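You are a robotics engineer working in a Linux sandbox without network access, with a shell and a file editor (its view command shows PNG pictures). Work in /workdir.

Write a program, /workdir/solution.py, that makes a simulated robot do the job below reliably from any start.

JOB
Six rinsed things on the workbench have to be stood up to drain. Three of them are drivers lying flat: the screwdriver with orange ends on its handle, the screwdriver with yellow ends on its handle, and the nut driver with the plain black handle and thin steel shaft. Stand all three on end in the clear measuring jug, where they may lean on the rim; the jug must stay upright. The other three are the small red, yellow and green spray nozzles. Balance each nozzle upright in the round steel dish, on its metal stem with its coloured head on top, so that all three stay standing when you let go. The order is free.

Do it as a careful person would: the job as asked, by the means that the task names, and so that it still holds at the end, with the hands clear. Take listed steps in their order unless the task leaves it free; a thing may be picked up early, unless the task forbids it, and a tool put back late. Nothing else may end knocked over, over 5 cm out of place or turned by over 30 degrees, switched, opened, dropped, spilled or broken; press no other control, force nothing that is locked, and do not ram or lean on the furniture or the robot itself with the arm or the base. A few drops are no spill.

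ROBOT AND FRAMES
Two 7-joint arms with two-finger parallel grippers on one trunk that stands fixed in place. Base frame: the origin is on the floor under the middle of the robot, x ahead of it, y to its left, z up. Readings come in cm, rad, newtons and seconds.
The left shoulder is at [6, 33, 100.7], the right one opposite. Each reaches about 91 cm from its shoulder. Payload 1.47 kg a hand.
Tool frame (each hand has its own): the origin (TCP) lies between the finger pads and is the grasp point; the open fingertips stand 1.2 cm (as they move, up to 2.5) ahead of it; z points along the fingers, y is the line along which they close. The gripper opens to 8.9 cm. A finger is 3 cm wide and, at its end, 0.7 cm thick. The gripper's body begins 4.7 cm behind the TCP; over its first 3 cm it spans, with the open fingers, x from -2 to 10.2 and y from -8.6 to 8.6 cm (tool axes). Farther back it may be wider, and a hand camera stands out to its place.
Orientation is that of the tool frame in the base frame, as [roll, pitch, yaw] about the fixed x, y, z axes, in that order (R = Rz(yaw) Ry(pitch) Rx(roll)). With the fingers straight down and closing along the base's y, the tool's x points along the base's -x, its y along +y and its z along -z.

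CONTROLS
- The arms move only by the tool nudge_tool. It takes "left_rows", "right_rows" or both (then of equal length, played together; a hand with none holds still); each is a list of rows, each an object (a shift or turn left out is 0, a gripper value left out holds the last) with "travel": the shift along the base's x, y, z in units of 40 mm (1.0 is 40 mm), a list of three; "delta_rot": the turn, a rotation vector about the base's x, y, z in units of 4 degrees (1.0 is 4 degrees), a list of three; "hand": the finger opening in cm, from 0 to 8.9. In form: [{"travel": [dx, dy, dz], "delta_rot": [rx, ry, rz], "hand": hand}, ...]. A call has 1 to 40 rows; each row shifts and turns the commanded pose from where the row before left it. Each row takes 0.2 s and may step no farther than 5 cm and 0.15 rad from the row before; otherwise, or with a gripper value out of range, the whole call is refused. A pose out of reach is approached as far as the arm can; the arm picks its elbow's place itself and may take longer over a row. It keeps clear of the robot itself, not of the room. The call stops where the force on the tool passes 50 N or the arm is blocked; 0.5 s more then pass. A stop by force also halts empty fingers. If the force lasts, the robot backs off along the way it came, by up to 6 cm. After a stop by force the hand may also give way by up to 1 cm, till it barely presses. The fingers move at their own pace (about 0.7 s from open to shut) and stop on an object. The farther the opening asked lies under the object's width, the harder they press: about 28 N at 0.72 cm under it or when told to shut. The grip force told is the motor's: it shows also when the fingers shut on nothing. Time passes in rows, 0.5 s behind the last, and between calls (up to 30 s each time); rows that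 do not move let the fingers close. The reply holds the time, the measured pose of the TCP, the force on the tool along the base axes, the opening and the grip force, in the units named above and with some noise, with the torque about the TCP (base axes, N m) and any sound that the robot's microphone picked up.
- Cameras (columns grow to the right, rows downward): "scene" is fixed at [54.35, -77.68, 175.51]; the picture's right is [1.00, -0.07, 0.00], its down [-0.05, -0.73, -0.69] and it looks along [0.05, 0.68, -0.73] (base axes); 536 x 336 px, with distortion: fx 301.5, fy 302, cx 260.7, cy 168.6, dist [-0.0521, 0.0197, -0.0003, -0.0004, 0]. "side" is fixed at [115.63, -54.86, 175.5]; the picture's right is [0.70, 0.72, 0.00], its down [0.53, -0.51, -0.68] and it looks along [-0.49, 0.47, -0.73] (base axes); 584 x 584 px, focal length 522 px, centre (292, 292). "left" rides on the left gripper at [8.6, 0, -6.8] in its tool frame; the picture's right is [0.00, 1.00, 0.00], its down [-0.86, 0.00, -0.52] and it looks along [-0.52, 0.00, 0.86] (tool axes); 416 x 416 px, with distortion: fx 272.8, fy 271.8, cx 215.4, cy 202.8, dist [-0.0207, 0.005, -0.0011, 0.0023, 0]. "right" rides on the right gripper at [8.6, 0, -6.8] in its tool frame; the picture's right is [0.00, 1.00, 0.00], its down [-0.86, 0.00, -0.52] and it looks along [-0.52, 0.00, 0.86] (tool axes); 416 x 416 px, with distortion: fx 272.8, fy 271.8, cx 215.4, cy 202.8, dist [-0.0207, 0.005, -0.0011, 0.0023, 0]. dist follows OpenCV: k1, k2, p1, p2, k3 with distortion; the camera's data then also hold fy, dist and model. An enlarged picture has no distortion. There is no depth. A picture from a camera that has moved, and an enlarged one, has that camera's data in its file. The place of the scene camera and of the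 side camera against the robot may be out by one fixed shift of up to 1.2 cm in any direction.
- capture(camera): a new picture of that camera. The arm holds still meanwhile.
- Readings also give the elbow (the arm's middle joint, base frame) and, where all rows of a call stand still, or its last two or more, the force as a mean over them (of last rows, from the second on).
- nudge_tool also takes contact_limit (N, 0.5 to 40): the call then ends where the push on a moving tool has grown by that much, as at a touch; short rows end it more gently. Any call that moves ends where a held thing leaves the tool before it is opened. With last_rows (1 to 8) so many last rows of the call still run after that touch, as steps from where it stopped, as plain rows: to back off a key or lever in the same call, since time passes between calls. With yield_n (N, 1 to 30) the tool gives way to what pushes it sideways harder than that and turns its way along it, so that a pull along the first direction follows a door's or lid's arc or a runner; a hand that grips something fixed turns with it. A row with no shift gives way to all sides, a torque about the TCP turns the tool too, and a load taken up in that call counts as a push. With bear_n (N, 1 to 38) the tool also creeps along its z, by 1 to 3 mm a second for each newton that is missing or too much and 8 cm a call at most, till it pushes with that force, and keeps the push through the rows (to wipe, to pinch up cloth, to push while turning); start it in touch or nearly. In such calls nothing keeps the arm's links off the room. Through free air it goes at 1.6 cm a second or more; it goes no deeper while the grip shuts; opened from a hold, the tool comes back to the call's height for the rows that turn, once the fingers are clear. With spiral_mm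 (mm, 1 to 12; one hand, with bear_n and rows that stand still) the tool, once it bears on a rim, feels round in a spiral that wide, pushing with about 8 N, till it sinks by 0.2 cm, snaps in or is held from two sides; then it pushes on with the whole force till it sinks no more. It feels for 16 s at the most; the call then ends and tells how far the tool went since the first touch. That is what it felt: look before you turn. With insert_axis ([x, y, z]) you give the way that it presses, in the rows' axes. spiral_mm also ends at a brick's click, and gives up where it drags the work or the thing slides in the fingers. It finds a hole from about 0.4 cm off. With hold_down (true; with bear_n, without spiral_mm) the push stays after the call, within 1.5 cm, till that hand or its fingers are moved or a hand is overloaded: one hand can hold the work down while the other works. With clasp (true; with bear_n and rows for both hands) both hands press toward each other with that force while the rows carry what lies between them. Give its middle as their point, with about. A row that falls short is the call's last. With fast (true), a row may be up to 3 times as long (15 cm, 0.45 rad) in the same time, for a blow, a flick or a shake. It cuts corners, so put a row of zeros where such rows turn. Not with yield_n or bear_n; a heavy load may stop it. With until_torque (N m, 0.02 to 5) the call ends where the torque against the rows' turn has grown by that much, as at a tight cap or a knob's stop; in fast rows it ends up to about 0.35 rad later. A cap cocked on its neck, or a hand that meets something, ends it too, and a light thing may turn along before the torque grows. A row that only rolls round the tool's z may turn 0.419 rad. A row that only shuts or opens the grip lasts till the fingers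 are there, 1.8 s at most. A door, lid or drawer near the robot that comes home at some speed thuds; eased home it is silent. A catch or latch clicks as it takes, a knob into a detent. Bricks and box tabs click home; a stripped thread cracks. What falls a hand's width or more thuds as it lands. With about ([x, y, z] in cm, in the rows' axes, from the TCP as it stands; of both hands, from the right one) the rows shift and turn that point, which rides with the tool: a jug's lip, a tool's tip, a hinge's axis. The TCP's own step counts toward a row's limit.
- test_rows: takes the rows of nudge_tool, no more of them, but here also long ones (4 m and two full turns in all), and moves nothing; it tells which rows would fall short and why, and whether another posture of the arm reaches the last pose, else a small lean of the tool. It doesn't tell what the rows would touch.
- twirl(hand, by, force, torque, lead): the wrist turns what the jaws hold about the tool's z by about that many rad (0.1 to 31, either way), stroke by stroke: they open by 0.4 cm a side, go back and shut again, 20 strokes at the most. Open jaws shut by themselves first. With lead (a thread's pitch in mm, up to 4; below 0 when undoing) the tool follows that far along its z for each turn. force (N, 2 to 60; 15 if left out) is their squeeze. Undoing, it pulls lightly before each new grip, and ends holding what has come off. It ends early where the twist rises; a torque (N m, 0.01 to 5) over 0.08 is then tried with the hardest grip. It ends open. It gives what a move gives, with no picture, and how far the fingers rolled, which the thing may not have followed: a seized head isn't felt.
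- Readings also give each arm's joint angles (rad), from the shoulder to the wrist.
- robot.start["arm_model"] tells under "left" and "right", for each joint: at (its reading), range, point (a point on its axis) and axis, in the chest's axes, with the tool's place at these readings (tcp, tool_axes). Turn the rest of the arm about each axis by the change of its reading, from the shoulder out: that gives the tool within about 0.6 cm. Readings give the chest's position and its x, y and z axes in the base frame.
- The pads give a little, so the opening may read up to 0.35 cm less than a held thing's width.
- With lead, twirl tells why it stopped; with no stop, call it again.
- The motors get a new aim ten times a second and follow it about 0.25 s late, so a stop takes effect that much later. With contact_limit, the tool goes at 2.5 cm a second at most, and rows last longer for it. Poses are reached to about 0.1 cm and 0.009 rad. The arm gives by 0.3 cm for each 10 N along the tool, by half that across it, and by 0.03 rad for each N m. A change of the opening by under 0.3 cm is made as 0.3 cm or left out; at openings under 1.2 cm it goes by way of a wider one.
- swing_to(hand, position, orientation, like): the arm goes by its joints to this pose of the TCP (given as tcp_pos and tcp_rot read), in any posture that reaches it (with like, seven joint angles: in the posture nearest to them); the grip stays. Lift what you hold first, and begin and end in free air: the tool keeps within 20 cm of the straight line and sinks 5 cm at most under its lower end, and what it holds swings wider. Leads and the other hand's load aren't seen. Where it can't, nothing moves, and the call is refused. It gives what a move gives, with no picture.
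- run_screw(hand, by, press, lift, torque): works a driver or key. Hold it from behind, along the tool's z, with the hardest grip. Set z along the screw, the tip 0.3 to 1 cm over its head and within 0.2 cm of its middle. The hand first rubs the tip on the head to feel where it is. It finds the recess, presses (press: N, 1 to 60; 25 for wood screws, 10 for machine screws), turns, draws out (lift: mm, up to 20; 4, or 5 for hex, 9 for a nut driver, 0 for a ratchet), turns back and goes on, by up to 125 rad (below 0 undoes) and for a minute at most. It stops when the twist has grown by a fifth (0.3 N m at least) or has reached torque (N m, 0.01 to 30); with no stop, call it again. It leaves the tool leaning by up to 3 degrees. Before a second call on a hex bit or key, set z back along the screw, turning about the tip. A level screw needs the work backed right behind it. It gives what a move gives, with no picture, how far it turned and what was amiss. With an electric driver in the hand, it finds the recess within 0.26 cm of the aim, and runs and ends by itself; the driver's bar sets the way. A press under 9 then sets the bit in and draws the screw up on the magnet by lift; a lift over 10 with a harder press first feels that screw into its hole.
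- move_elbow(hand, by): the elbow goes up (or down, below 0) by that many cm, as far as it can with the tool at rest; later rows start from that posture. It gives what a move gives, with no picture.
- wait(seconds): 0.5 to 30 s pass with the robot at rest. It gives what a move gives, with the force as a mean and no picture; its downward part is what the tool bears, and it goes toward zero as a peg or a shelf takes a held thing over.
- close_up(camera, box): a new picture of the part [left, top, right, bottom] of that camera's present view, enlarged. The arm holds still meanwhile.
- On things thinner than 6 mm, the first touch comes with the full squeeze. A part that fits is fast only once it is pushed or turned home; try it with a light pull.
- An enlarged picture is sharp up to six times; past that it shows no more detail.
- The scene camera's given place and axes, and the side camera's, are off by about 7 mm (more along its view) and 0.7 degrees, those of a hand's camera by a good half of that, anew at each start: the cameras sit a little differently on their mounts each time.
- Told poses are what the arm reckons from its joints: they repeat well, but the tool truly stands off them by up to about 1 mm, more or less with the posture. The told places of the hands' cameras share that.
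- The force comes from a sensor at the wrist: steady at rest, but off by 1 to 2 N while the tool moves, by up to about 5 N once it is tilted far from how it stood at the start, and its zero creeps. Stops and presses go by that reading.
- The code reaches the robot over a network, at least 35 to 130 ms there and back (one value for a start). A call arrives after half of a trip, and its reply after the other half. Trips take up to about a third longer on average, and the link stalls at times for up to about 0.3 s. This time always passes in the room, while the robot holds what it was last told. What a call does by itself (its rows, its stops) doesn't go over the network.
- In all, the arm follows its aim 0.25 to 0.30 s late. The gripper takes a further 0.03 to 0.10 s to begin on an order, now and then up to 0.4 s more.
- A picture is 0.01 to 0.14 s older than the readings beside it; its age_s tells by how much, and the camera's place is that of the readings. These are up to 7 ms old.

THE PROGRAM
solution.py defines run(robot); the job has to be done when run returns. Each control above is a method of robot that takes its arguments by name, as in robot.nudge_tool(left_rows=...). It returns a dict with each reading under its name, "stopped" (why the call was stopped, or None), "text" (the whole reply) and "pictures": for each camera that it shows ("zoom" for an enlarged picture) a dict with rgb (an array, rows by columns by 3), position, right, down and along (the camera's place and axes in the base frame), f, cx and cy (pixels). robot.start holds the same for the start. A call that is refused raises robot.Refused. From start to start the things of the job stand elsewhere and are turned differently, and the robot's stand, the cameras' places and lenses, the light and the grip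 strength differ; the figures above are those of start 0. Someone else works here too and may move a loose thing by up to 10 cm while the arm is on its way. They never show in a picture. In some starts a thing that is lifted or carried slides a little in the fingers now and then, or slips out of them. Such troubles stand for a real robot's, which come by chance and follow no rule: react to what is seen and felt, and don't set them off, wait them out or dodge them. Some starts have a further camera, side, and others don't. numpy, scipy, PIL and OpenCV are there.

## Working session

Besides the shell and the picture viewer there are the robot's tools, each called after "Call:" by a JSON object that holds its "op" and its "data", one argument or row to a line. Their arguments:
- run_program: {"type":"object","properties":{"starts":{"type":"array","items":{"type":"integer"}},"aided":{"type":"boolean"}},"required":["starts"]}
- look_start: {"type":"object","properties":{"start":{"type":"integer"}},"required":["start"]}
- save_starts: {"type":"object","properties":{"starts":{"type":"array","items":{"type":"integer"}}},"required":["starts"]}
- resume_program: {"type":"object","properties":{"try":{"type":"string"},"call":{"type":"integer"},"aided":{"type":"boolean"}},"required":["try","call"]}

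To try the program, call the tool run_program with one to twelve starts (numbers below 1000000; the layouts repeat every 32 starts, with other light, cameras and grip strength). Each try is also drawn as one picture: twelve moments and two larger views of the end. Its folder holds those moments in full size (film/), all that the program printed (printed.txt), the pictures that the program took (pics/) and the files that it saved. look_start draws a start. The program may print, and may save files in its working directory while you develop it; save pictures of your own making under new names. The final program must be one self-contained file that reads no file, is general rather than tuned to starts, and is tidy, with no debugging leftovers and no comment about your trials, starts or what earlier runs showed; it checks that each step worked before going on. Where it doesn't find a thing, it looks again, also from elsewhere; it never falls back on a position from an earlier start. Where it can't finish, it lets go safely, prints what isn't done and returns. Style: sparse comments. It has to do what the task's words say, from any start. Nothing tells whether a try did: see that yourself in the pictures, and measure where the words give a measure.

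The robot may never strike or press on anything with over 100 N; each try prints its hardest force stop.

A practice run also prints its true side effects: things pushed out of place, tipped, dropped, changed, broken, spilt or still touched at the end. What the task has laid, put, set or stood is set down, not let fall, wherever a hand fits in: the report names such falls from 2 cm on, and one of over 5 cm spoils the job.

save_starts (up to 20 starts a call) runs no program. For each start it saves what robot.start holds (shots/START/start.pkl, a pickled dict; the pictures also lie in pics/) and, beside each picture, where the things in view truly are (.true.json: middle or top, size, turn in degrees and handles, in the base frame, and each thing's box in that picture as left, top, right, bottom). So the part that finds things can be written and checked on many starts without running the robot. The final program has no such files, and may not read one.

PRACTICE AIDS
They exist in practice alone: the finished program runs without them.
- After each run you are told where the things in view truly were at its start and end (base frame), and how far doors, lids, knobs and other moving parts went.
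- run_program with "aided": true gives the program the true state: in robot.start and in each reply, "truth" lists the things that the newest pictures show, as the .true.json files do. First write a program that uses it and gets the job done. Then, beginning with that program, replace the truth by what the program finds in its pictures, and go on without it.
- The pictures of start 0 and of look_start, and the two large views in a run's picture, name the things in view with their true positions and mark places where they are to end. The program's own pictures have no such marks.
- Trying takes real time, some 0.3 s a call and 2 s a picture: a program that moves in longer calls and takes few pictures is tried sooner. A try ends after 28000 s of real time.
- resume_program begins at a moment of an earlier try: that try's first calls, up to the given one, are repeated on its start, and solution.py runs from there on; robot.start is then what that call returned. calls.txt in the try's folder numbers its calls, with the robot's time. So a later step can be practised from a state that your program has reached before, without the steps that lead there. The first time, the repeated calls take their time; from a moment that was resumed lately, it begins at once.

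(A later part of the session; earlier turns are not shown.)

Call:
{"op": "run_program", "data": {
  "starts": [105,109,117,118,119,120,121,122],
  "aided": true
}}

```text
start 105: the program ran to its end; ended at 586 s after 279 calls; force stops 0; side effects: none; picture: runs/021_start105/film.png
truly, at the start (base frame, cm): cross screwdriver middle [65.0, 24.0, 87.5], turned 0.0 degrees; measuring jug middle [65.5, 9.5, 93.2], turned 94.0 degrees; flat screwdriver middle [65.0, 30.0, 87.5], turned 0.0 degrees; nut driver middle [60.8, 43.7, 87.5], turned 37.0 degrees; spray nozzle middle [55.1, -9.9, 87.5], turned 86.0 degrees; steel parts dish middle [65.5, -22.9, 88.1], turned -85.0 degrees; spray nozzle middle [59.2, -45.3, 87.5], turned 147.0 degrees; spray nozzle middle [56.1, -39.6, 87.5], turned 117.0 degrees
truly, at the end (base frame, cm): cross screwdriver middle [62.5, 6.0, 96.4], turned 44.0 degrees; measuring jug middle [65.5, 9.5, 93.2], turned 94.0 degrees; flat screwdriver middle [68.5, 6.9, 97.0], turned 149.0 degrees; nut driver middle [64.9, 12.0, 97.7], turned -88.0 degrees; spray nozzle middle [67.2, -24.9, 88.9], turned 11.0 degrees; steel parts dish middle [65.5, -22.9, 88.1], turned -85.0 degrees; spray nozzle middle [66.4, -20.1, 88.9], turned -126.0 degrees; spray nozzle middle [62.8, -23.3, 88.9], turned 134.0 degrees; coupler sleeve middle [86.8, 31.8, 120.9], slid to -0.0 (shut 0.0, open 0.5)
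truly, parts that move: coupler sleeve slides from 0 (shut) to 5 (open) mm: -0 at the start, -0 to -0 on the way, -0 at the end; on button slides from 0 (shut) to 4 (open) mm: -0 at the start, -0 to -0 on the way, -0 at the end; off button slides from 0 (shut) to 4 (open) mm: -0 at the start, -0 to -0 on the way, -0 at the end; wheel turns from 0 (shut) to 360 (open) degrees: -0 at the start, -0 to -0 on the way, -0 at the end; warning tag turns from 0 (shut) to 80 (open) degrees: -0 at the start, -0 to -0 on the way, -0 at the end; motor fan turns from 0 (shut) to 360 (open) degrees: 0 at the start, 0 to 0 on the way, 0 at the end; pressure knob turns from 0 (shut) to 330 (open) degrees: 0 at the start, 0 to 0 on the way, 0 at the end; torque setting grip turns from 0 (shut) to 300 (open) degrees: 0 at the start, 0 to 0 on the way, 0 at the end
All six things stand.

start 109: the program ran to its end; ended at 695 s after 325 calls; force stops 0; side effects: none; picture: runs/021_start109/film.png
truly, at the start (base frame, cm): cross screwdriver middle [72.0, 24.9, 87.5], turned -17.0 degrees; measuring jug middle [73.6, 4.1, 93.2], turned -9.0 degrees; flat screwdriver middle [72.2, 46.3, 87.5], turned -6.0 degrees; nut driver middle [72.0, 36.8, 87.5], turned -10.0 degrees; spray nozzle middle [65.4, -35.0, 87.5], turned 10.0 degrees; steel parts dish middle [74.9, -14.7, 88.1], turned 176.0 degrees; spray nozzle middle [80.5, -49.5, 87.5], turned 87.0 degrees; spray nozzle middle [72.4, -58.0, 87.5], turned 7.0 degrees
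truly, at the end (base frame, cm): cross screwdriver middle [69.8, 2.9, 95.9], turned 32.0 degrees; measuring jug middle [73.6, 4.0, 93.2], turned -9.0 degrees; flat screwdriver middle [71.9, 7.9, 96.8], turned -87.0 degrees; nut driver middle [74.6, 2.7, 97.9], turned 151.0 degrees; spray nozzle middle [75.4, -12.0, 88.9], turned 108.0 degrees; steel parts dish middle [74.9, -14.7, 88.1], turned 176.0 degrees; spray nozzle middle [76.7, -16.6, 88.9], turned 58.0 degrees; spray nozzle middle [72.0, -15.3, 88.9], turned 42.0 degrees
truly, parts that move: on button slides from 0 (shut) to 4 (open) mm: -0 at the start, -0 to -0 on the way, -0 at the end; off button slides from 0 (shut) to 4 (open) mm: -0 at the start, -0 to -0 on the way, -0 at the end; wheel turns from 0 (shut) to 360 (open) degrees: -0 at the start, -0 to -0 on the way, -0 at the end; warning tag turns from 0 (shut) to 80 (open) degrees: -0 at the start, -0 to -0 on the way, -0 at the end; coupler sleeve slides from 0 (shut) to 5 (open) mm: -0 at the start, -0 to -0 on the way, -0 at the end; torque setting grip turns from 0 (shut) to 300 (open) degrees: 0 at the start, 0 to 0 on the way, 0 at the end; pressure knob turns from 0 (shut) to 330 (open) degrees: 0 at the start, 0 to 0 on the way, 0 at the end
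red nozzle: it slipped out of the fingers
All six things stand.

start 117: the program ran to its end; ended at 641 s after 306 calls; force stops 0; side effects: none; picture: runs/021_start117/film.png
truly, at the start (base frame, cm): cross screwdriver middle [65.0, 19.0, 87.5], turned 0.0 degrees; measuring jug middle [62.8, 1.4, 93.2], turned -14.0 degrees; flat screwdriver middle [63.0, 27.7, 87.5], turned 7.0 degrees; nut driver middle [61.0, 42.6, 87.5], turned -146.0 degrees; spray nozzle middle [55.5, -20.6, 87.5], turned 72.0 degrees; steel parts dish middle [69.7, -17.0, 88.1], turned 94.0 degrees; spray nozzle middle [70.3, -28.2, 87.5], turned 117.0 degrees; spray nozzle middle [77.1, -28.2, 87.5], turned -96.0 degrees
truly, at the end (base frame, cm): cross screwdriver middle [63.9, 0.0, 96.5], turned 146.0 degrees; measuring jug middle [62.8, 1.4, 93.2], turned -13.0 degrees; flat screwdriver middle [58.1, 0.5, 97.0], turned 43.0 degrees; nut driver middle [61.7, 5.4, 97.7], turned -74.0 degrees; spray nozzle middle [70.3, -14.5, 88.9], turned 132.0 degrees; steel parts dish middle [69.7, -17.0, 88.1], turned 94.0 degrees; spray nozzle middle [70.6, -19.2, 88.9], turned -1.0 degrees; spray nozzle middle [66.9, -17.8, 88.9], turned -76.0 degrees; coupler sleeve middle [86.8, 26.8, 120.9], slid to -0.0 (shut 0.0, open 0.5)
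truly, parts that move: coupler sleeve slides from 0 (shut) to 5 (open) mm: -0 at the start, -0 to -0 on the way, -0 at the end; on button slides from 0 (shut) to 4 (open) mm: -0 at the start, -0 to -0 on the way, -0 at the end; off button slides from 0 (shut) to 4 (open) mm: -0 at the start, -0 to -0 on the way, -0 at the end; wheel turns from 0 (shut) to 360 (open) degrees: -0 at the start, -0 to -0 on the way, -0 at the end; warning tag turns from 0 (shut) to 80 (open) degrees: -0 at the start, -0 to -0 on the way, -0 at the end; pressure knob turns from 0 (shut) to 330 (open) degrees: 0 at the start, 0 to 0 on the way, 0 at the end; torque setting grip turns from 0 (shut) to 300 (open) degrees: 0 at the start, 0 to 0 on the way, 0 at the end; pliers handle turns from 0 (shut) to 24 (open) degrees: 16 at the start, 16 to 16 on the way, 16 at the end
nut driver: it slipped out of the fingers
yellow nozzle: it slipped out of the fingers
All six things stand.

start 118: the program ran to its end; ended at 565 s after 275 calls; force stops 0; side effects: none; picture: runs/021_start118/film.png
truly, at the start (base frame, cm): cross screwdriver middle [70.0, 24.0, 87.5], turned 0.0 degrees; measuring jug middle [64.5, 11.6, 93.2], turned 178.0 degrees; flat screwdriver middle [70.0, 30.0, 87.5], turned 0.0 degrees; nut driver middle [66.7, 47.5, 87.5], turned -158.0 degrees; spray nozzle middle [60.4, -26.1, 87.5], turned 122.0 degrees; steel parts dish middle [77.1, -11.1, 88.1], turned -5.0 degrees; spray nozzle middle [66.1, -35.7, 87.5], turned 41.0 degrees; spray nozzle middle [75.8, -34.2, 87.5], turned -93.0 degrees
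truly, at the end (base frame, cm): cross screwdriver middle [68.9, 10.4, 96.5], turned 159.0 degrees; measuring jug middle [64.5, 11.6, 93.2], turned 178.0 degrees; flat screwdriver middle [62.8, 9.3, 96.9], turned 36.0 degrees; nut driver middle [65.2, 15.2, 97.7], turned -85.0 degrees; spray nozzle middle [77.9, -13.7, 88.9], turned 102.0 degrees; steel parts dish middle [77.1, -11.1, 88.1], turned -5.0 degrees; spray nozzle middle [74.4, -10.5, 88.9], turned 31.0 degrees; spray nozzle middle [78.9, -8.9, 88.9], turned -46.0 degrees
truly, parts that move: on button slides from 0 (shut) to 4 (open) mm: -0 at the start, -0 to -0 on the way, -0 at the end; off button slides from 0 (shut) to 4 (open) mm: -0 at the start, -0 to -0 on the way, -0 at the end; wheel turns from 0 (shut) to 360 (open) degrees: -0 at the start, -0 to -0 on the way, -0 at the end; coupler sleeve slides from 0 (shut) to 5 (open) mm: -0 at the start, -0 to -0 on the way, -0 at the end; warning tag turns from 0 (shut) to 80 (open) degrees: -0 at the start, -0 to -0 on the way, -0 at the end; pressure knob turns from 0 (shut) to 330 (open) degrees: 0 at the start, 0 to 0 on the way, 0 at the end; torque setting grip turns from 0 (shut) to 300 (open) degrees: 0 at the start, 0 to 0 on the way, 0 at the end; motor fan turns from 0 (shut) to 360 (open) degrees: 0 at the start, 0 to 0 on the way, 0 at the end
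All six things stand.

start 119: the program ran to its end; ended at 656 s after 305 calls; force stops 0; side effects: none; picture: runs/021_start119/film.png
truly, at the start (base frame, cm): cross screwdriver middle [70.0, 29.0, 87.5], turned 0.0 degrees; measuring jug middle [69.3, 10.2, 93.2], turned 14.0 degrees; flat screwdriver middle [70.0, 35.0, 87.5], turned 0.0 degrees; nut driver middle [70.0, 41.0, 87.5], turned 0.0 degrees; spray nozzle middle [76.6, -33.6, 87.5], turned -74.0 degrees; steel parts dish middle [64.7, -7.8, 88.1], turned 169.0 degrees; spray nozzle middle [81.0, -6.5, 87.5], turned 95.0 degrees; spray nozzle middle [63.8, -37.1, 87.5], turned 154.0 degrees
truly, at the end (base frame, cm): cross screwdriver middle [64.5, 7.6, 96.4], turned 45.0 degrees; measuring jug middle [68.8, 10.3, 93.2], turned 7.0 degrees; flat screwdriver middle [70.3, 9.0, 97.0], turned 144.0 degrees; nut driver middle [67.0, 14.0, 97.7], turned -91.0 degrees; spray nozzle middle [65.2, -5.1, 88.9], turned 9.0 degrees; steel parts dish middle [64.7, -7.8, 88.1], turned 169.0 degrees; spray nozzle middle [67.2, -9.4, 88.9], turned 5.0 degrees; spray nozzle middle [63.1, -9.9, 88.9], turned -158.0 degrees
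truly, parts that move: on button slides from 0 (shut) to 4 (open) mm: -0 at the start, -0 to -0 on the way, -0 at the end; off button slides from 0 (shut) to 4 (open) mm: -0 at the start, -0 to -0 on the way, -0 at the end; wheel turns from 0 (shut) to 360 (open) degrees: -0 at the start, -0 to -0 on the way, -0 at the end; warning tag turns from 0 (shut) to 80 (open) degrees: -0 at the start, -0 to -0 on the way, -0 at the end; coupler sleeve slides from 0 (shut) to 5 (open) mm: -0 at the start, -0 to -0 on the way, -0 at the end; pressure knob turns from 0 (shut) to 330 (open) degrees: 0 at the start, 0 to 0 on the way, 0 at the end; torque setting grip turns from 0 (shut) to 300 (open) degrees: 0 at the start, 0 to 0 on the way, 0 at the end; test button slides from 0 (shut) to 3 (open) mm: -0 at the start, -0 to -0 on the way, -0 at the end
green nozzle: it slipped out of the fingers
All six things stand.

start 120: the program ran to its end; ended at 986 s after 495 calls; force stops 0; side effects: none; picture: runs/021_start120/film.png
truly, at the start (base frame, cm): cross screwdriver middle [70.0, 19.0, 87.5], turned 0.0 degrees; measuring jug middle [75.3, 3.0, 93.2], turned 175.0 degrees; flat screwdriver middle [70.0, 25.0, 87.5], turned 0.0 degrees; nut driver middle [68.1, 40.0, 87.5], turned 140.0 degrees; spray nozzle middle [66.6, -33.9, 87.5], turned -103.0 degrees; steel parts dish middle [75.9, -14.5, 88.1], turned 95.0 degrees; spray nozzle middle [74.8, -29.9, 87.5], turned 123.0 degrees; spray nozzle middle [70.1, -25.9, 87.5], turned -63.0 degrees
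truly, at the end (base frame, cm): cross screwdriver middle [78.8, 1.0, 96.5], turned 161.0 degrees; measuring jug middle [75.3, 3.1, 93.2], turned 177.0 degrees; flat screwdriver middle [74.3, 0.2, 96.9], turned 61.0 degrees; nut driver middle [74.1, 5.3, 97.4], turned -19.0 degrees; spray nozzle middle [77.5, -11.5, 88.9], turned -135.0 degrees; steel parts dish middle [75.9, -14.5, 88.1], turned 95.0 degrees; spray nozzle middle [77.9, -16.6, 88.9], turned 75.0 degrees; spray nozzle middle [73.1, -15.3, 88.9], turned 61.0 degrees
truly, parts that move: on button slides from 0 (shut) to 4 (open) mm: -0 at the start, -0 to -0 on the way, -0 at the end; off button slides from 0 (shut) to 4 (open) mm: -0 at the start, -0 to -0 on the way, -0 at the end; wheel turns from 0 (shut) to 360 (open) degrees: -0 at the start, -0 to -0 on the way, -0 at the end; coupler sleeve slides from 0 (shut) to 5 (open) mm: -0 at the start, -0 to -0 on the way, -0 at the end; warning tag turns from 0 (shut) to 80 (open) degrees: -0 at the start, -0 to -0 on the way, -0 at the end; pressure knob turns from 0 (shut) to 330 (open) degrees: 0 at the start, 0 to 0 on the way, 0 at the end; torque setting grip turns from 0 (shut) to 300 (open) degrees: 0 at the start, 0 to 0 on the way, 0 at the end; pliers handle turns from 0 (shut) to 24 (open) degrees: 16 at the start, 16 to 16 on the way, 16 at the end
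red nozzle: the red nozzle was not where it had been
green nozzle: it slipped out of the fingers
All six things stand.

start 121: the program ran to its end; ended at 571 s after 274 calls; force stops 0; side effects: none; picture: runs/021_start121/film.png
truly, at the start (base frame, cm): cross screwdriver middle [70.0, 24.0, 87.5], turned 0.0 degrees; measuring jug middle [65.6, 9.2, 93.2], turned 47.0 degrees; flat screwdriver middle [70.0, 30.0, 87.5], turned 0.0 degrees; nut driver middle [67.3, 38.8, 87.5], turned -172.0 degrees; spray nozzle middle [62.1, -20.3, 87.5], turned 179.0 degrees; steel parts dish middle [74.7, -14.5, 88.1], turned 84.0 degrees; spray nozzle middle [78.6, -43.3, 87.5], turned -57.0 degrees; spray nozzle middle [71.8, -36.5, 87.5], turned -174.0 degrees
truly, at the end (base frame, cm): cross screwdriver middle [67.5, 7.0, 96.6], turned 152.0 degrees; measuring jug middle [65.6, 9.1, 93.2], turned 47.0 degrees; flat screwdriver middle [61.2, 5.7, 96.7], turned 40.0 degrees; nut driver middle [64.1, 11.8, 97.7], turned -92.0 degrees; spray nozzle middle [76.6, -16.4, 88.9], turned 121.0 degrees; steel parts dish middle [74.7, -14.5, 88.1], turned 84.0 degrees; spray nozzle middle [75.4, -11.8, 88.9], turned 30.0 degrees; spray nozzle middle [72.0, -15.3, 88.9], turned -155.0 degrees
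truly, parts that move: on button slides from 0 (shut) to 4 (open) mm: -0 at the start, -0 to -0 on the way, -0 at the end; off button slides from 0 (shut) to 4 (open) mm: -0 at the start, -0 to -0 on the way, -0 at the end; wheel turns from 0 (shut) to 360 (open) degrees: -0 at the start, -0 to -0 on the way, -0 at the end; warning tag turns from 0 (shut) to 80 (open) degrees: -0 at the start, -0 to -0 on the way, -0 at the end; coupler sleeve slides from 0 (shut) to 5 (open) mm: -0 at the start, -0 to -0 on the way, -0 at the end; pressure knob turns from 0 (shut) to 330 (open) degrees: 0 at the start, 0 to 0 on the way, 0 at the end; torque setting grip turns from 0 (shut) to 300 (open) degrees: 0 at the start, 0 to 0 on the way, 0 at the end; motor fan turns from 0 (shut) to 360 (open) degrees: 0 at the start, 0 to 0 on the way, 0 at the end
All six things stand.

start 122: the program ran to its end; ended at 961 s after 483 calls; force stops 0; side effects: none; picture: runs/021_start122/film.png
truly, at the start (base frame, cm): cross screwdriver middle [75.0, 29.0, 87.5], turned 0.0 degrees; measuring jug middle [69.4, 14.2, 93.2], turned -81.0 degrees; flat screwdriver middle [75.0, 35.0, 87.5], turned 0.0 degrees; nut driver middle [69.7, 48.7, 87.5], turned 138.0 degrees; spray nozzle middle [86.1, -32.8, 87.5], turned 163.0 degrees; steel parts dish middle [68.6, -4.5, 88.1], turned 178.0 degrees; spray nozzle middle [73.6, -45.9, 87.5], turned 141.0 degrees; spray nozzle middle [66.7, -40.2, 87.5], turned 178.0 degrees
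truly, at the end (base frame, cm): cross screwdriver middle [72.0, 14.9, 96.5], turned 161.0 degrees; measuring jug middle [69.4, 14.2, 93.2], turned -81.0 degrees; flat screwdriver middle [66.3, 13.1, 96.9], turned 50.0 degrees; nut driver middle [67.2, 19.4, 97.6], turned -76.0 degrees; spray nozzle middle [65.8, -2.6, 88.9], turned 56.0 degrees; steel parts dish middle [68.6, -4.5, 88.1], turned 178.0 degrees; spray nozzle middle [71.2, -3.5, 88.9], turned -141.0 degrees; spray nozzle middle [68.4, -7.5, 88.9], turned -95.0 degrees
truly, parts that move: on button slides from 0 (shut) to 4 (open) mm: -0 at the start, -0 to -0 on the way, -0 at the end; off button slides from 0 (shut) to 4 (open) mm: -0 at the start, -0 to -0 on the way, -0 at the end; wheel turns from 0 (shut) to 360 (open) degrees: -0 at the start, -0 to -0 on the way, -0 at the end; warning tag turns from 0 (shut) to 80 (open) degrees: -0 at the start, -0 to -0 on the way, -0 at the end; coupler sleeve slides from 0 (shut) to 5 (open) mm: -0 at the start, -0 to -0 on the way, -0 at the end; pressure knob turns from 0 (shut) to 330 (open) degrees: 0 at the start, 0 to 0 on the way, 0 at the end; motor fan turns from 0 (shut) to 360 (open) degrees: 0 at the start, 0 to 0 on the way, 0 at the end; torque setting grip turns from 0 (shut) to 300 (open) degrees: 0 at the start, 0 to 0 on the way, 0 at the end
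red nozzle: it slipped out of the fingers
yellow nozzle: it slipped out of the fingers
yellow nozzle: it slipped out of the fingers
yellow nozzle: it slipped out of the fingers
All six things stand.
```

```bash
cd /workdir; for r in runs/021_*; do echo $r $(grep -c 'low path' $r/log.txt) high $(grep -c 'HIGH PATH' $r/log.txt) short $(grep -c SHORT $r/log.txt) turn $(grep -c '== turn' $r/log.txt); done; cat dev/sum.sh; cat dev/sl.sh
```

```text
runs/021_start105 6 high 0 short 0 turn 0
runs/021_start109 8 high 0 short 0 turn 1
runs/021_start117 7 high 0 short 0 turn 0
runs/021_start118 6 high 0 short 0 turn 0
runs/021_start119 7 high 0 short 1 turn 0
runs/021_start120 13 high 0 short 0 turn 4
runs/021_start121 6 high 0 short 0 turn 0
runs/021_start122 14 high 0 short 0 turn 4
#!/bin/bash
# brief log of a run
grep -vE "^ *[0-9.]+ #[0-9]+   [lr] (nudge|wait)|HELD|  off|route|saw|head |== locate" $1/log.txt | cut -c1-${2:-170}
#!/bin/bash
# story of slips
for f in "$@"; do echo "$f"; grep -E "== take|== turn|expect|HELD|slide|TROUBLE|left the tool|TRUE|touch| nozzle [a-z]* nozzle| w [0-9.]* g 2" $f/log.txt | awk '/== take/{on=1} on' | grep -v " wait " | sed -E 's/ q \[.*//; s/ F \[.*stopped/ STOP/; s/ F \[.*//; s/ \(.* hand.*//; s/ +/ /g; s/ nozzle//g' | cut -c1-110; done
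```

```bash
cd /workdir; grep -h -E 'HIGH PATH|low path|TROUBLE|== (take|carry|turn)|turn plan|SHORT' runs/021_start122/log.txt | cut -c1-170; echo; grep -h -E 'HIGH PATH|low path|TROUBLE|== (take|carry|turn)|turn plan|SHORT' runs/021_start120/log.txt | cut -c1-170
```

```text
 132.9 #44 == take orange screwdriver [66.84 28.93 89.22] [ 0.41 -0.   -0.91] q [-0.31  0.21  0.4   1.93 -0.2   0.6  -2.94]
 145.0 #53 == carry orange screwdriver 0.6 [ 0.65 -0.5  -0.56] [ 0.11  0.28  0.09  1.38  0.61  0.67 -0.72]
 145.0 #53 low path 44 top 122.67 depth 6.55
 218.8 #85 == take nut driver [74.18 44.51 88.95] [ 0.06 -0.06 -1.  ] q [-0.2   0.86  0.02  0.79  0.06  1.45 -0.96]
 230.6 #94 == carry nut driver 1.13 [ 0.94 -0.28  0.19] [ 0.43  0.02  0.06  2.17  0.26 -0.82 -0.39]
 230.6 #94 low path 38 top 128.37 depth 15.65
 269.6 #107 == carry nut driver 1.13 [ 0.95 -0.28  0.15] [ 0.44 -0.02  0.06  2.17  0.31 -0.76 -0.44]
 269.6 #107 low path 5 top 128.92 depth -3.58
 341.5 #139 == take yellow screwdriver [67.59 34.91 89.16] [ 0.29 -0.   -0.96] q [ 0.43  0.32 -0.52  1.76  0.24  0.81  2.94]
 352.9 #148 == carry yellow screwdriver 1.22 [ 0.9   0.43 -0.11] [ 0.77  0.03 -0.04  1.69 -1.51  1.16  1.62]
 352.9 #148 low path 57 top 128.81 depth 11.52
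 424.1 #179 == take red nozzle [ 85.26 -32.91  89.41] [ 0.64  0.   -0.77] q [ 0.    0.72  0.    1.29 -0.    0.43  0.  ]
 441.9 #188 == carry red nozzle 1.92 [ 0.64 -0.06 -0.77] [ 0.66  0.49 -0.19  1.62 -0.61  0.53  1.07]
 441.9 #188 low path 22 top 96.28 depth 12.5
 446.7 #189 TROUBLE red nozzle it slipped out of the fingers
 472.5 #206 == turn red nozzle
 472.5 #206 turn plan turning_move [ 79.42 -21.23  89.19] [ 0.17  0.3  -0.94]
 472.5 #206 == take red nozzle [ 80.18 -21.24  89.19] [ 0.28 -0.19 -0.94] q [ 0.26  0.98 -0.08  0.65 -0.19  1.28  0.86]
 493.1 #214 low path 26 top 92.53 depth 13.22
 521.6 #229 == take red nozzle [ 78.21 -20.91  89.24] [ 0.43 -0.2  -0.88] q [ 0.31  0.66 -0.1   1.25 -0.31  0.87 -2.31]
 542.2 #237 == carry red nozzle 1.95 [-0.11  0.7  -0.71] [ 0.1   0.65  0.16  1.3   0.74  1.24 -1.78]
 542.2 #237 low path 24 top 97.53 depth 11.28
 586.1 #263 == take yellow nozzle [ 73.14 -45.99  89.41] [ 0.37 -0.07 -0.93] q [-0.19  0.46  0.    1.54 -0.    0.76  0.  ]
 599.7 #271 == carry yellow nozzle 0.42 [ 0.13  0.35 -0.93] [ 0.24  0.53  0.07  1.42  0.32  0.98 -1.06]
 599.7 #271 low path 24 top 96.28 depth 12.79
 603.5 #272 TROUBLE yellow nozzle it slipped out of the fingers
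 631.0 #295 == turn yellow nozzle
 631.0 #295 turn plan standing_move [ 75.32 -34.54  89.24] [ 0.61 -0.67 -0.42]
 631.0 #295 == take yellow nozzle [ 76.22 -35.02  89.41] [ 0.06 -0.19 -0.98] q [ 0.06  0.94 -0.08  0.64 -0.13  1.5  -1.07]
 647.6 #303 low path 33 top 91.28 depth 13.18
 683.5 #319 == take yellow nozzle [ 76.3  -36.31  89.41] [ 0.37 -0.02 -0.93] q [-0.05  0.54  0.    1.42 -0.    0.8   0.  ]
 697.6 #327 == carry yellow nozzle 0.42 [ 0.13  0.35 -0.93] [ 0.24  0.53  0.07  1.41  0.32  0.98 -1.06]
 697.6 #327 low path 21 top 96.28 depth 11.38
 702.4 #328 TROUBLE yellow nozzle it slipped out of the fingers
 731.7 #351 == turn yellow nozzle
 731.7 #351 turn plan standing_move [ 72.83 -23.3   89.27] [ 0.8  -0.33 -0.5 ]
 731.7 #351 == take yellow nozzle [ 74.58 -22.97  89.42] [ 0.07 -0.25 -0.96] q [ 0.27  0.94 -0.08  0.65 -0.2   1.54 -1.07]
 749.7 #359 low path 32 top 91.28 depth 12.33
 754.5 #360 TROUBLE yellow nozzle it slipped out of the fingers
 775.4 #377 == take green nozzle [ 66.24 -40.3   89.41] [ 0.37 -0.05 -0.93] q [-0.12  0.2   0.    1.91 -0.    0.65  0.  ]
 788.5 #385 == carry green nozzle 0.42 [ 0.13  0.35 -0.93] [ 0.24  0.53  0.07  1.41  0.32  0.98 -1.05]
 788.5 #385 low path 22 top 96.28 depth 8.69
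 829.1 #411 == turn yellow nozzle
 829.1 #411 turn plan turning_move [ 72.8  -27.37  89.01] [ 0.    0.14 -0.99]
 829.1 #411 == take yellow nozzle [ 77.55 -26.14  89.01] [ 0.14  0.03 -0.99] q [ 0.09  0.91  0.01  0.72  0.02  1.38 -0.15]
 859.0 #419 low path 20 top 91.28 depth 13.59
 887.2 #434 == take yellow nozzle [ 72.7  -26.97  89.22] [-0.01 -0.41 -0.91] q [ 0.27  0.94 -0.09  0.67 -0.33  1.63 -1.35]
 905.4 #442 == carry yellow nozzle 2.01 [ 0.44  0.61 -0.66] [ 0.16  0.44  0.23  1.74  1.01  0.43 -1.45]
 905.4 #442 low path 23 top 96.28 depth 12.66

 129.3 #43 == take orange screwdriver [62.14 18.65 89.24] [ 0.29 -0.   -0.96] q [ 0.29  0.17 -0.02  1.92 -0.11  0.77 -2.81]
 140.4 #52 == carry orange screwdriver 1.0 [ 0.81 -0.35 -0.47] [ 0.41  0.71  0.    0.86  0.    0.49 -0.  ]
 140.4 #52 low path 44 top 122.51 depth 8.2
 214.9 #84 == take nut driver [72.95 35.56 88.99] [-0.04  0.03 -1.  ] q [-0.02  0.87 -0.01  0.74 -0.03  1.57 -0.75]
 227.2 #93 == carry nut driver 1.08 [ 0.92 -0.4   0.  ] [ 0.14  0.38  0.02  1.52 -0.69 -0.4   0.83]
 227.2 #93 low path 39 top 128.7 depth 17.2
 270.4 #106 == carry nut driver 1.09 [ 0.92 -0.39  0.05] [ 0.57  0.22  0.03  1.78  0.41 -0.51 -0.52]
 270.4 #106 low path 5 top 129.14 depth 7.58
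 349.1 #138 == take yellow screwdriver [62.66 24.64 89.24] [ 0.29 -0.   -0.96] q [ 0.09  0.14  0.07  1.95 -0.08  0.76 -2.94]
 361.0 #147 == carry yellow screwdriver 3.58 [ 0.94  0.31 -0.13] [ 0.87  0.55 -0.18  1.   -1.31  1.05  1.35]
 361.0 #147 low path 57 top 128.93 depth 8.82
 435.0 #179 == take red nozzle [ 66.13 -34.03  89.49] [ 0.37 -0.01 -0.93] q [-0.02  0.18 -0.    1.93  0.    0.64 -0.  ]
 449.2 #187 == carry red nozzle 0.58 [ 0.1   0.36 -0.93] [ 0.15  0.94  0.09  0.72  0.28  1.32 -1.16]
 449.2 #187 low path 21 top 96.36 depth 12.98
 489.0 #213 == take yellow nozzle [ 74.35 -30.05  89.49] [ 0.37  0.02 -0.93] q [ 0.04  0.46  0.    1.54  0.    0.76 -0.  ]
 502.3 #221 == carry yellow nozzle 0.59 [ 0.26 -0.27 -0.93] [ 0.37  0.94 -0.09  0.72 -0.28  1.32  1.16]
 502.3 #221 low path 16 top 96.36 depth 15.49
 542.2 #247 == take green nozzle [ 69.63 -26.08  89.49] [ 0.37  0.04 -0.93] q [ 0.11  0.31  0.    1.76  0.    0.69 -0.  ]
 557.3 #255 == carry green nozzle 2.09 [ 0.1   0.36 -0.93] [ 0.09  0.68  0.08  1.15  0.32  1.17 -1.26]
 557.3 #255 low path 19 top 96.36 depth 13.39
 597.2 #281 == turn red nozzle
 597.2 #281 turn plan turning_move [ 70.4  -30.29  89.05] [-0.07  0.42 -0.91]
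 597.2 #281 == take red nozzle [ 73.21 -13.87  91.57] [ 0.18  0.74 -0.64] q [-0.07  0.61  0.19  1.36  0.85  1.05 -1.66]
 610.3 #285 TROUBLE red nozzle the red nozzle was not where it had been
 631.5 #302 == turn red nozzle
 631.5 #302 turn plan turning_move [ 70.4  -30.29  89.05] [-0.07  0.42 -0.91]
 631.5 #302 == take red nozzle [ 73.22 -13.8   91.57] [ 0.18  0.75 -0.64] q [-0.07  0.61  0.19  1.35  0.85  1.05 -1.66]
 650.4 #310 low path 42 top 98.86 depth 14.39
 684.1 #326 == take red nozzle [ 69.85 -27.76  89.25] [ 0.04 -0.31 -0.95] q [ 0.23  0.62 -0.06  1.18 -0.29  1.36 -1.47]
 701.8 #334 == carry red nozzle 5.7 [ 0.71  0.41 -0.57] [-0.32  0.62  0.62  1.82 -0.41 -0.11 -0.06]
 701.8 #334 low path 26 top 97.61 depth 12.25
 771.8 #375 == turn green nozzle
 771.8 #375 turn plan turning_move [ 74.2 -29.6  89.1] [ 0.08  0.11 -0.99]
 771.8 #375 == take green nozzle [ 74.22 -17.88  90.5 ] [ 0.09  0.1  -0.99] q [0.18 0.81 0.02 0.85 0.07 1.38 2.49]
 791.6 #383 low path 13 top 96.36 depth 14.54
 820.2 #398 == take green nozzle [ 73.49 -30.47  89.32] [ 0.15  0.45 -0.88] q [-0.18  0.65  0.11  1.2   0.44  1.21  1.64]
 838.9 #406 == carry green nozzle 2.8 [ 0.19  0.68 -0.71] [-0.06  0.6   0.18  1.41  0.78  1.   -1.62]
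 838.9 #406 low path 48 top 96.36 depth 12.61
 851.7 #408 TROUBLE green nozzle it slipped out of the fingers
 872.7 #425 == turn green nozzle
 872.7 #425 turn plan standing_move [ 68.13 -26.34  89.21] [ 0.74 -0.34 -0.57]
 872.7 #425 == take green nozzle [ 71.83 -15.04  90.65] [ 0.28  0.14 -0.95] q [0.23 0.5  0.02 1.41 0.07 0.93 2.88]
 890.2 #433 low path 35 top 96.36 depth 12.33
 921.4 #448 == take green nozzle [ 69.41 -27.26  89.49] [ 0.37  0.03 -0.93] q [ 0.09  0.3   0.    1.77  0.    0.69 -0.  ]
 934.5 #456 == carry green nozzle 0.14 [ 0.36  0.1  -0.93] [ 0.26  0.49  0.    1.51  0.    0.76 -0.  ]
 934.5 #456 low path 11 top 96.36 depth 13.15
```

```bash
cd /workdir; awk '/== take red nozzle/{on=1} on' runs/021_start120/log.txt | head -150 | grep -v " wait " | grep -vE "off|route" | cut -c1-190 | head -120
```

```text
 435.0 #179 == take red nozzle [ 66.13 -34.03  89.49] [ 0.37 -0.01 -0.93] q [-0.02  0.18 -0.    1.93  0.    0.64 -0.  ]
 438.2 #180   r nudge [ 60.69 -41.15 105.16] w 4.64 g 0.0 F [-0.2  0.3 -0.8] T [-3. -6. -1.]  
 440.0 #181   r nudge [ 66.15 -34.    97.47] w 4.64 g 0.1 F [-0.7  0.  -0.5] T [  0. -14.   1.]  
 441.0 #183 shift [0.03 0.03 0.  ]
 443.6 #184   r nudge [ 66.18 -34.02  92.97] w 4.64 g 0.1 F [ 0.  -0.2 -0.7] T [ 3. -5.  2.]  
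 446.9 #185   r nudge [ 66.14 -34.09  89.47] w 4.64 g 0.1 F [-0.2  0.5 -0.9] T [-6. -7. -2.]  
 448.1 #186   r nudge [ 66.14 -34.04  89.48] w 2.13 g 27.7 F [ 0.  -0.2 -0.8] T [-2. -4.  0.]  
 448.1 #186    TRUE spray nozzle [ 66.6 -34.   87.6] -103.0 1
 449.2 #187 expect [-0.38 -0.    1.83] [-0.38 -0.    0.93]
 449.2 #187 == carry red nozzle 0.58 [ 0.1   0.36 -0.93] [ 0.15  0.94  0.09  0.72  0.28  1.32 -1.16]
 449.2 #187 low path 21 top 96.36 depth 12.98
 455.2 #188   r nudge [ 76.45 -12.28  94.88] w 2.13 g 28.3 F [-0.3  0.3 -1.1] T [ 1. -5. -2.]  
 455.2 #188    HELD spray nozzle [-0.34 -0.07  2.11] tilt 0
 456.2 #189    HELD spray nozzle [-0.35 -0.05  2.18] tilt 0
 456.2 #190    HELD spray nozzle [-0.32 -0.05  2.08] tilt 0
 456.2 #190 dish [ 75.8  -14.44] 0.43235874 0.43212882
 458.6 #191   r nudge [ 76.43 -12.25  92.13] w 2.13 g 27.5 F [-0.2  0.3 -0.9] T [-1. -5.  0.]  
 458.6 #191    HELD spray nozzle [-0.4  -0.06  2.24] tilt 0
 459.6 #192    HELD spray nozzle [-0.41 -0.05  2.25] tilt 0
 464.8 #193   r nudge [ 76.45 -12.22  91.17] w 2.13 g 28.4 F [ 0.4  0.4 -0.3] T [-1. -1.  1.] stopped in row 23 (right hand): the force on the tool changed by as much as was asked; the comma
 464.8 #193    HELD spray nozzle [-0.41 -0.07  2.17] tilt 0
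 465.9 #194    HELD spray nozzle [-0.41 -0.07  2.17] tilt 0
 465.9 #194 touch True [0.01 0.06 0.28]
 466.9 #195   r nudge [ 76.45 -12.22  91.16] w 3.08 g 0.1 F [ 0.   0.  -0.8] T [ 4. -3.  1.]  
 466.9 #195    TRUE spray nozzle [ 76.5 -11.8  88.9] -30.0 0
 470.5 #197   r nudge [ 76.42 -12.26  97.13] w 3.08 g 0.1 F [ 0.  -0.1 -0.9] T [ 8. -2.  0.]  
 470.5 #197 == locate dish
 473.7 #198   r nudge [ 70.03 -14.67 115.31] w 3.08 g 0.1 F [-0.1 -0.1 -1.2] T [ 1. -7.  1.]  
 475.1 #199   r nudge [ 70.04 -14.68 115.3 ] w 8.89 g 0.0 F [-0.1 -0.1 -1.4] T [ 2. -8.  1.]  
 476.1 #201 saw {'jug': ([76.6, 2.7, 178.7], 0.58), 'dis': ([75.8, -14.6], 1.16)}
 476.1 #201 == inspect dish
 478.9 #202   r nudge [ 69.64  -9.24 107.16] w 8.89 g 0.0 F [ 0.1 -0.2 -1.2] T [ 2. -4.  1.]  
 481.9 #205   r nudge [ 69.92 -21.46 106.59] w 8.89 g 0.1 F [-0.2  0.9 -0.5] T [-9. -5. -2.]  
 483.0 #207 saw {'jug': ([82.5, -24.6, 350.2], 0.26), 'dis': ([75.9, -14.7], 1.22)}
 483.0 #207 head red nozzle [ 76.43 -11.98  89.98] 0.01
 483.0 #207 head red nozzle [ 76.43 -11.98  89.98] 0.01
 483.0 #207 head red nozzle [ 76.43 -11.98  89.98] 0.01
 483.0 #207 head red nozzle [ 76.43 -11.98  89.98] 0.01
 483.0 #207 nozzle red nozzle 2.47 [-0. -0. -1.]
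 483.0 #207 == locate yellow nozzle
 485.0 #208   r nudge [ 68.98 -23.07 105.15] w 8.89 g 0.0 F [ 0.6 -0.1 -1.3] T [ 0.  1. -1.]  
 488.0 #211   r nudge [ 68.91 -37.06 105.1 ] w 8.89 g 0.0 F [ 0.1  0.3 -1.1] T [-4. -5. -1.]  
 489.0 #213 saw {'dis': ([68.0, -18.4], 0.13)}
 489.0 #213 head yellow nozzle [ 74.7  -30.03  88.54] 0.01
 489.0 #213 head yellow nozzle [ 74.7  -30.03  88.54] 0.01
 489.0 #213 head yellow nozzle [ 74.7  -30.03  88.54] 0.01
 489.0 #213 head yellow nozzle [ 74.7  -30.03  88.54] 0.01
 489.0 #213 nozzle yellow nozzle 2.43 [-0. -0. -1.]
 489.0 #213 == take yellow nozzle [ 74.35 -30.05  89.49] [ 0.37  0.02 -0.93] q [ 0.04  0.46  0.    1.54  0.    0.76 -0.  ]
 491.4 #214   r nudge [ 68.92 -37.06 105.1 ] w 4.64 g 0.0 F [ 0.1  0.2 -1.1] T [-3. -6.  0.]  
 493.1 #215   r nudge [ 74.39 -30.04  97.56] w 4.64 g 0.1 F [ 0.3  0.2 -1.2] T [-2. -6. -1.]  
 494.1 #217 shift [0.04 0.04 0.  ]
 496.6 #218   r nudge [ 74.46 -30.02  92.99] w 4.64 g 0.1 F [ 0.3  0.2 -1.1] T [-1. -4.  0.]  
 500.0 #219   r nudge [ 74.32 -30.    89.53] w 4.64 g 0.0 F [ 0.2  0.1 -1. ] T [-1. -3.  0.]  
 501.2 #220   r nudge [ 74.32 -30.    89.55] w 2.2 g 27.7 F [ 0.4 -0.1 -1.2] T [ 1. -3.  1.]  
 501.2 #220    TRUE spray nozzle [ 74.8 -29.9  87.6] 123.0 1
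 502.3 #221 expect [-0.33  0.    1.9 ] [-0.38 -0.    0.93]
 502.3 #221 == carry yellow nozzle 0.59 [ 0.26 -0.27 -0.93] [ 0.37  0.94 -0.09  0.72 -0.28  1.32  1.16]
 502.3 #221 low path 16 top 96.36 depth 15.49
 507.2 #222   r nudge [ 77.52 -16.48  94.83] w 2.17 g 27.7 F [ 0.1  0.1 -1.5] T [-7. -4.  0.]  
 507.2 #222    HELD spray nozzle [-0.29 -0.04  2.07] tilt 1
 508.2 #223    HELD spray nozzle [-0.32 -0.1   1.99] tilt 1
 508.2 #224    HELD spray nozzle [-0.32 -0.1   1.99] tilt 1
 508.2 #224 dish [ 75.98 -14.7 ] 0.32602057 0.32574576
 510.6 #225   r nudge [ 77.52 -16.3   92.04] w 2.17 g 27.8 F [ 0.   0.  -1.5] T [-6. -6.  1.]  
 510.6 #225    HELD spray nozzle [-0.28 -0.07  1.98] tilt 0
 511.6 #226    HELD spray nozzle [-0.3  -0.08  1.98] tilt 0
 517.8 #227   r nudge [ 77.5  -16.32  90.95] w 2.17 g 27.3 F [ 0.3 -0.2 -0.8] T [-4. -7.  1.] stopped in row 28 (right hand): the force on the tool changed by as much as was asked; the comma
 517.8 #227    HELD spray nozzle [-0.29 -0.09  1.99] tilt 0
 518.8 #228    HELD spray nozzle [-0.28 -0.08  1.99] tilt 0
 518.8 #228 touch True [-0.02  0.08  0.06]
 519.8 #229   r nudge [ 77.5  -16.31  90.95] w 3.23 g 0.1 F [-0.1 -0.1 -1.7] T [-4. -8.  2.]  
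 519.8 #229    TRUE spray nozzle [ 77.9 -16.6  88.9] 75.0 0
 523.2 #231   r nudge [ 77.51 -16.38  96.97] w 3.23 g 0.1 F [ 0.   0.1 -1.6] T [-7. -6.  0.]  
 523.2 #231 == locate dish
 526.5 #232   r nudge [ 70.2  -14.68 115.21] w 3.23 g 0.0 F [ 0.2 -0.2 -1.5] T [ 2. -5.  2.]  
 526.5 #232    TRUE spray nozzle [ 73.6 -12.9  88.9] -120.0 180
 528.5 #233   r nudge [ 70.2  -14.68 115.21] w 8.89 g 0.0 F [ 0.   0.1 -1.6] T [-1. -8.  0.]  
 529.6 #235 saw {'jug': ([76.5, 2.7, 174.8], 0.57), 'dis': ([75.8, -14.7], 1.15)}
 529.6 #235 == inspect dish
 532.1 #236   r nudge [ 69.53  -9.26 107.13] w 8.89 g 0.0 F [ 0.3  0.2 -1.2] T [-1. -1. -1.]  
 535.1 #239   r nudge [ 70.05 -21.64 106.65] w 8.89 g 0.1 F [ 0.3  0.2 -1.5] T [-2. -4. -1.]  
 536.2 #241 saw {'jug': ([78.7, -23.0, 342.0], 0.28), 'dis': ([75.8, -14.8], 1.23)}
 536.2 #241 head red nozzle [ 73.43 -13.07  87.82] 0.02
 536.2 #241 head red nozzle [ 73.43 -13.07  87.82] 0.02
 536.2 #241 head red nozzle [ 73.43 -13.07  87.82] 0.02
 536.2 #241 head red nozzle [ 73.43 -13.07  87.82] 0.02
 536.2 #241 head yellow nozzle [ 77.75 -16.74  89.84] 0.0
 536.2 #241 head yellow nozzle [ 77.75 -16.74  89.84] 0.0
 536.2 #241 head yellow nozzle [ 77.75 -16.74  89.84] 0.0
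 536.2 #241 head yellow nozzle [ 77.75 -16.74  89.84] 0.0
 536.2 #241 nozzle red nozzle 0.31 [0. 0. 1.]
 536.2 #241 nozzle yellow nozzle 2.33 [-0. -0. -1.]
 536.2 #241 == locate green nozzle
 538.4 #242   r nudge [ 64.16 -19.01 105.13] w 8.89 g 0.1 F [-0.1 -0.1 -1.4] T [ 3. -9.  1.]  
 541.2 #245   r nudge [ 64.15 -33.08 105.15] w 8.89 g 0.1 F [-0.1 -0.1 -2.2] T [  2. -14.   0.]  
 542.2 #247 saw {'jug': ([70.8, -28.5, 78.0], 0.21), 'dis': ([75.8, -14.8], 0.56)}
 542.2 #247 head green nozzle [ 69.97 -26.04  88.56] 0.01
 542.2 #247 head green nozzle [ 69.97 -26.04  88.56] 0.01
 542.2 #247 head green nozzle [ 69.97 -26.04  88.56] 0.01
 542.2 #247 head green nozzle [ 69.97 -26.04  88.56] 0.01
 542.2 #247 nozzle green nozzle 2.45 [-0. -0. -1.]
 542.2 #247 == take green nozzle [ 69.63 -26.08  89.49] [ 0.37  0.04 -0.93] q [ 0.11  0.31  0.    1.76  0.    0.69 -0.  ]
 546.5 #248   r nudge [ 64.18 -33.08 105.18] w 4.64 g 0.0 F [ 0.2  0.2 -1.5] T [-3. -5. -1.]  
 548.1 #249   r nudge [ 69.67 -26.09  97.44] w 4.64 g 0.1 F [ 0.   0.3 -1.5] T [-1. -8. -1.]  
 549.2 #251 shift [0.04 0.03 0.  ]
 551.7 #252   r nudge [ 69.68 -26.06  92.99] w 4.64 g 0.1 F [-0.2  0.1 -1.3] T [ -1. -10.   0.]  
 555.1 #253   r nudge [ 69.66 -26.    89.5 ] w 4.64 g 0.2 F [ 0.   0.2 -1.2] T [-2. -7. -1.]  
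 556.3 #254   r nudge [ 69.65 -25.99  89.51] w 2.17 g 27.2 F [ 0.3  0.3 -1. ] T [-2. -3.  0.]  
 556.3 #254    TRUE spray nozzle [ 70.1 -25.9  87.6] -63.0 0
 557.3 #255 expect [-0.36  0.    1.85] [-0.37  0.    0.93]
 557.3 #255 == carry green nozzle 2.09 [ 0.1   0.36 -0.93] [ 0.09  0.68  0.08  1.15  0.32  1.17 -1.26]
 557.3 #255 low path 19 top 96.36 depth 13.39
 563.0 #256   r nudge [ 72.95 -15.71  94.93] w 2.17 g 27.8 F [-0.1  0.3 -1.3] T [ 2. -4.  0.]  
 563.0 #256    HELD spray nozzle [-0.29 -0.08  2.07] tilt 1
 564.1 #257    HELD spray nozzle [-0.28 -0.09  2.08] tilt 1
 564.1 #258    HELD spray nozzle [-0.28 -0.09  2.08] tilt 1
```

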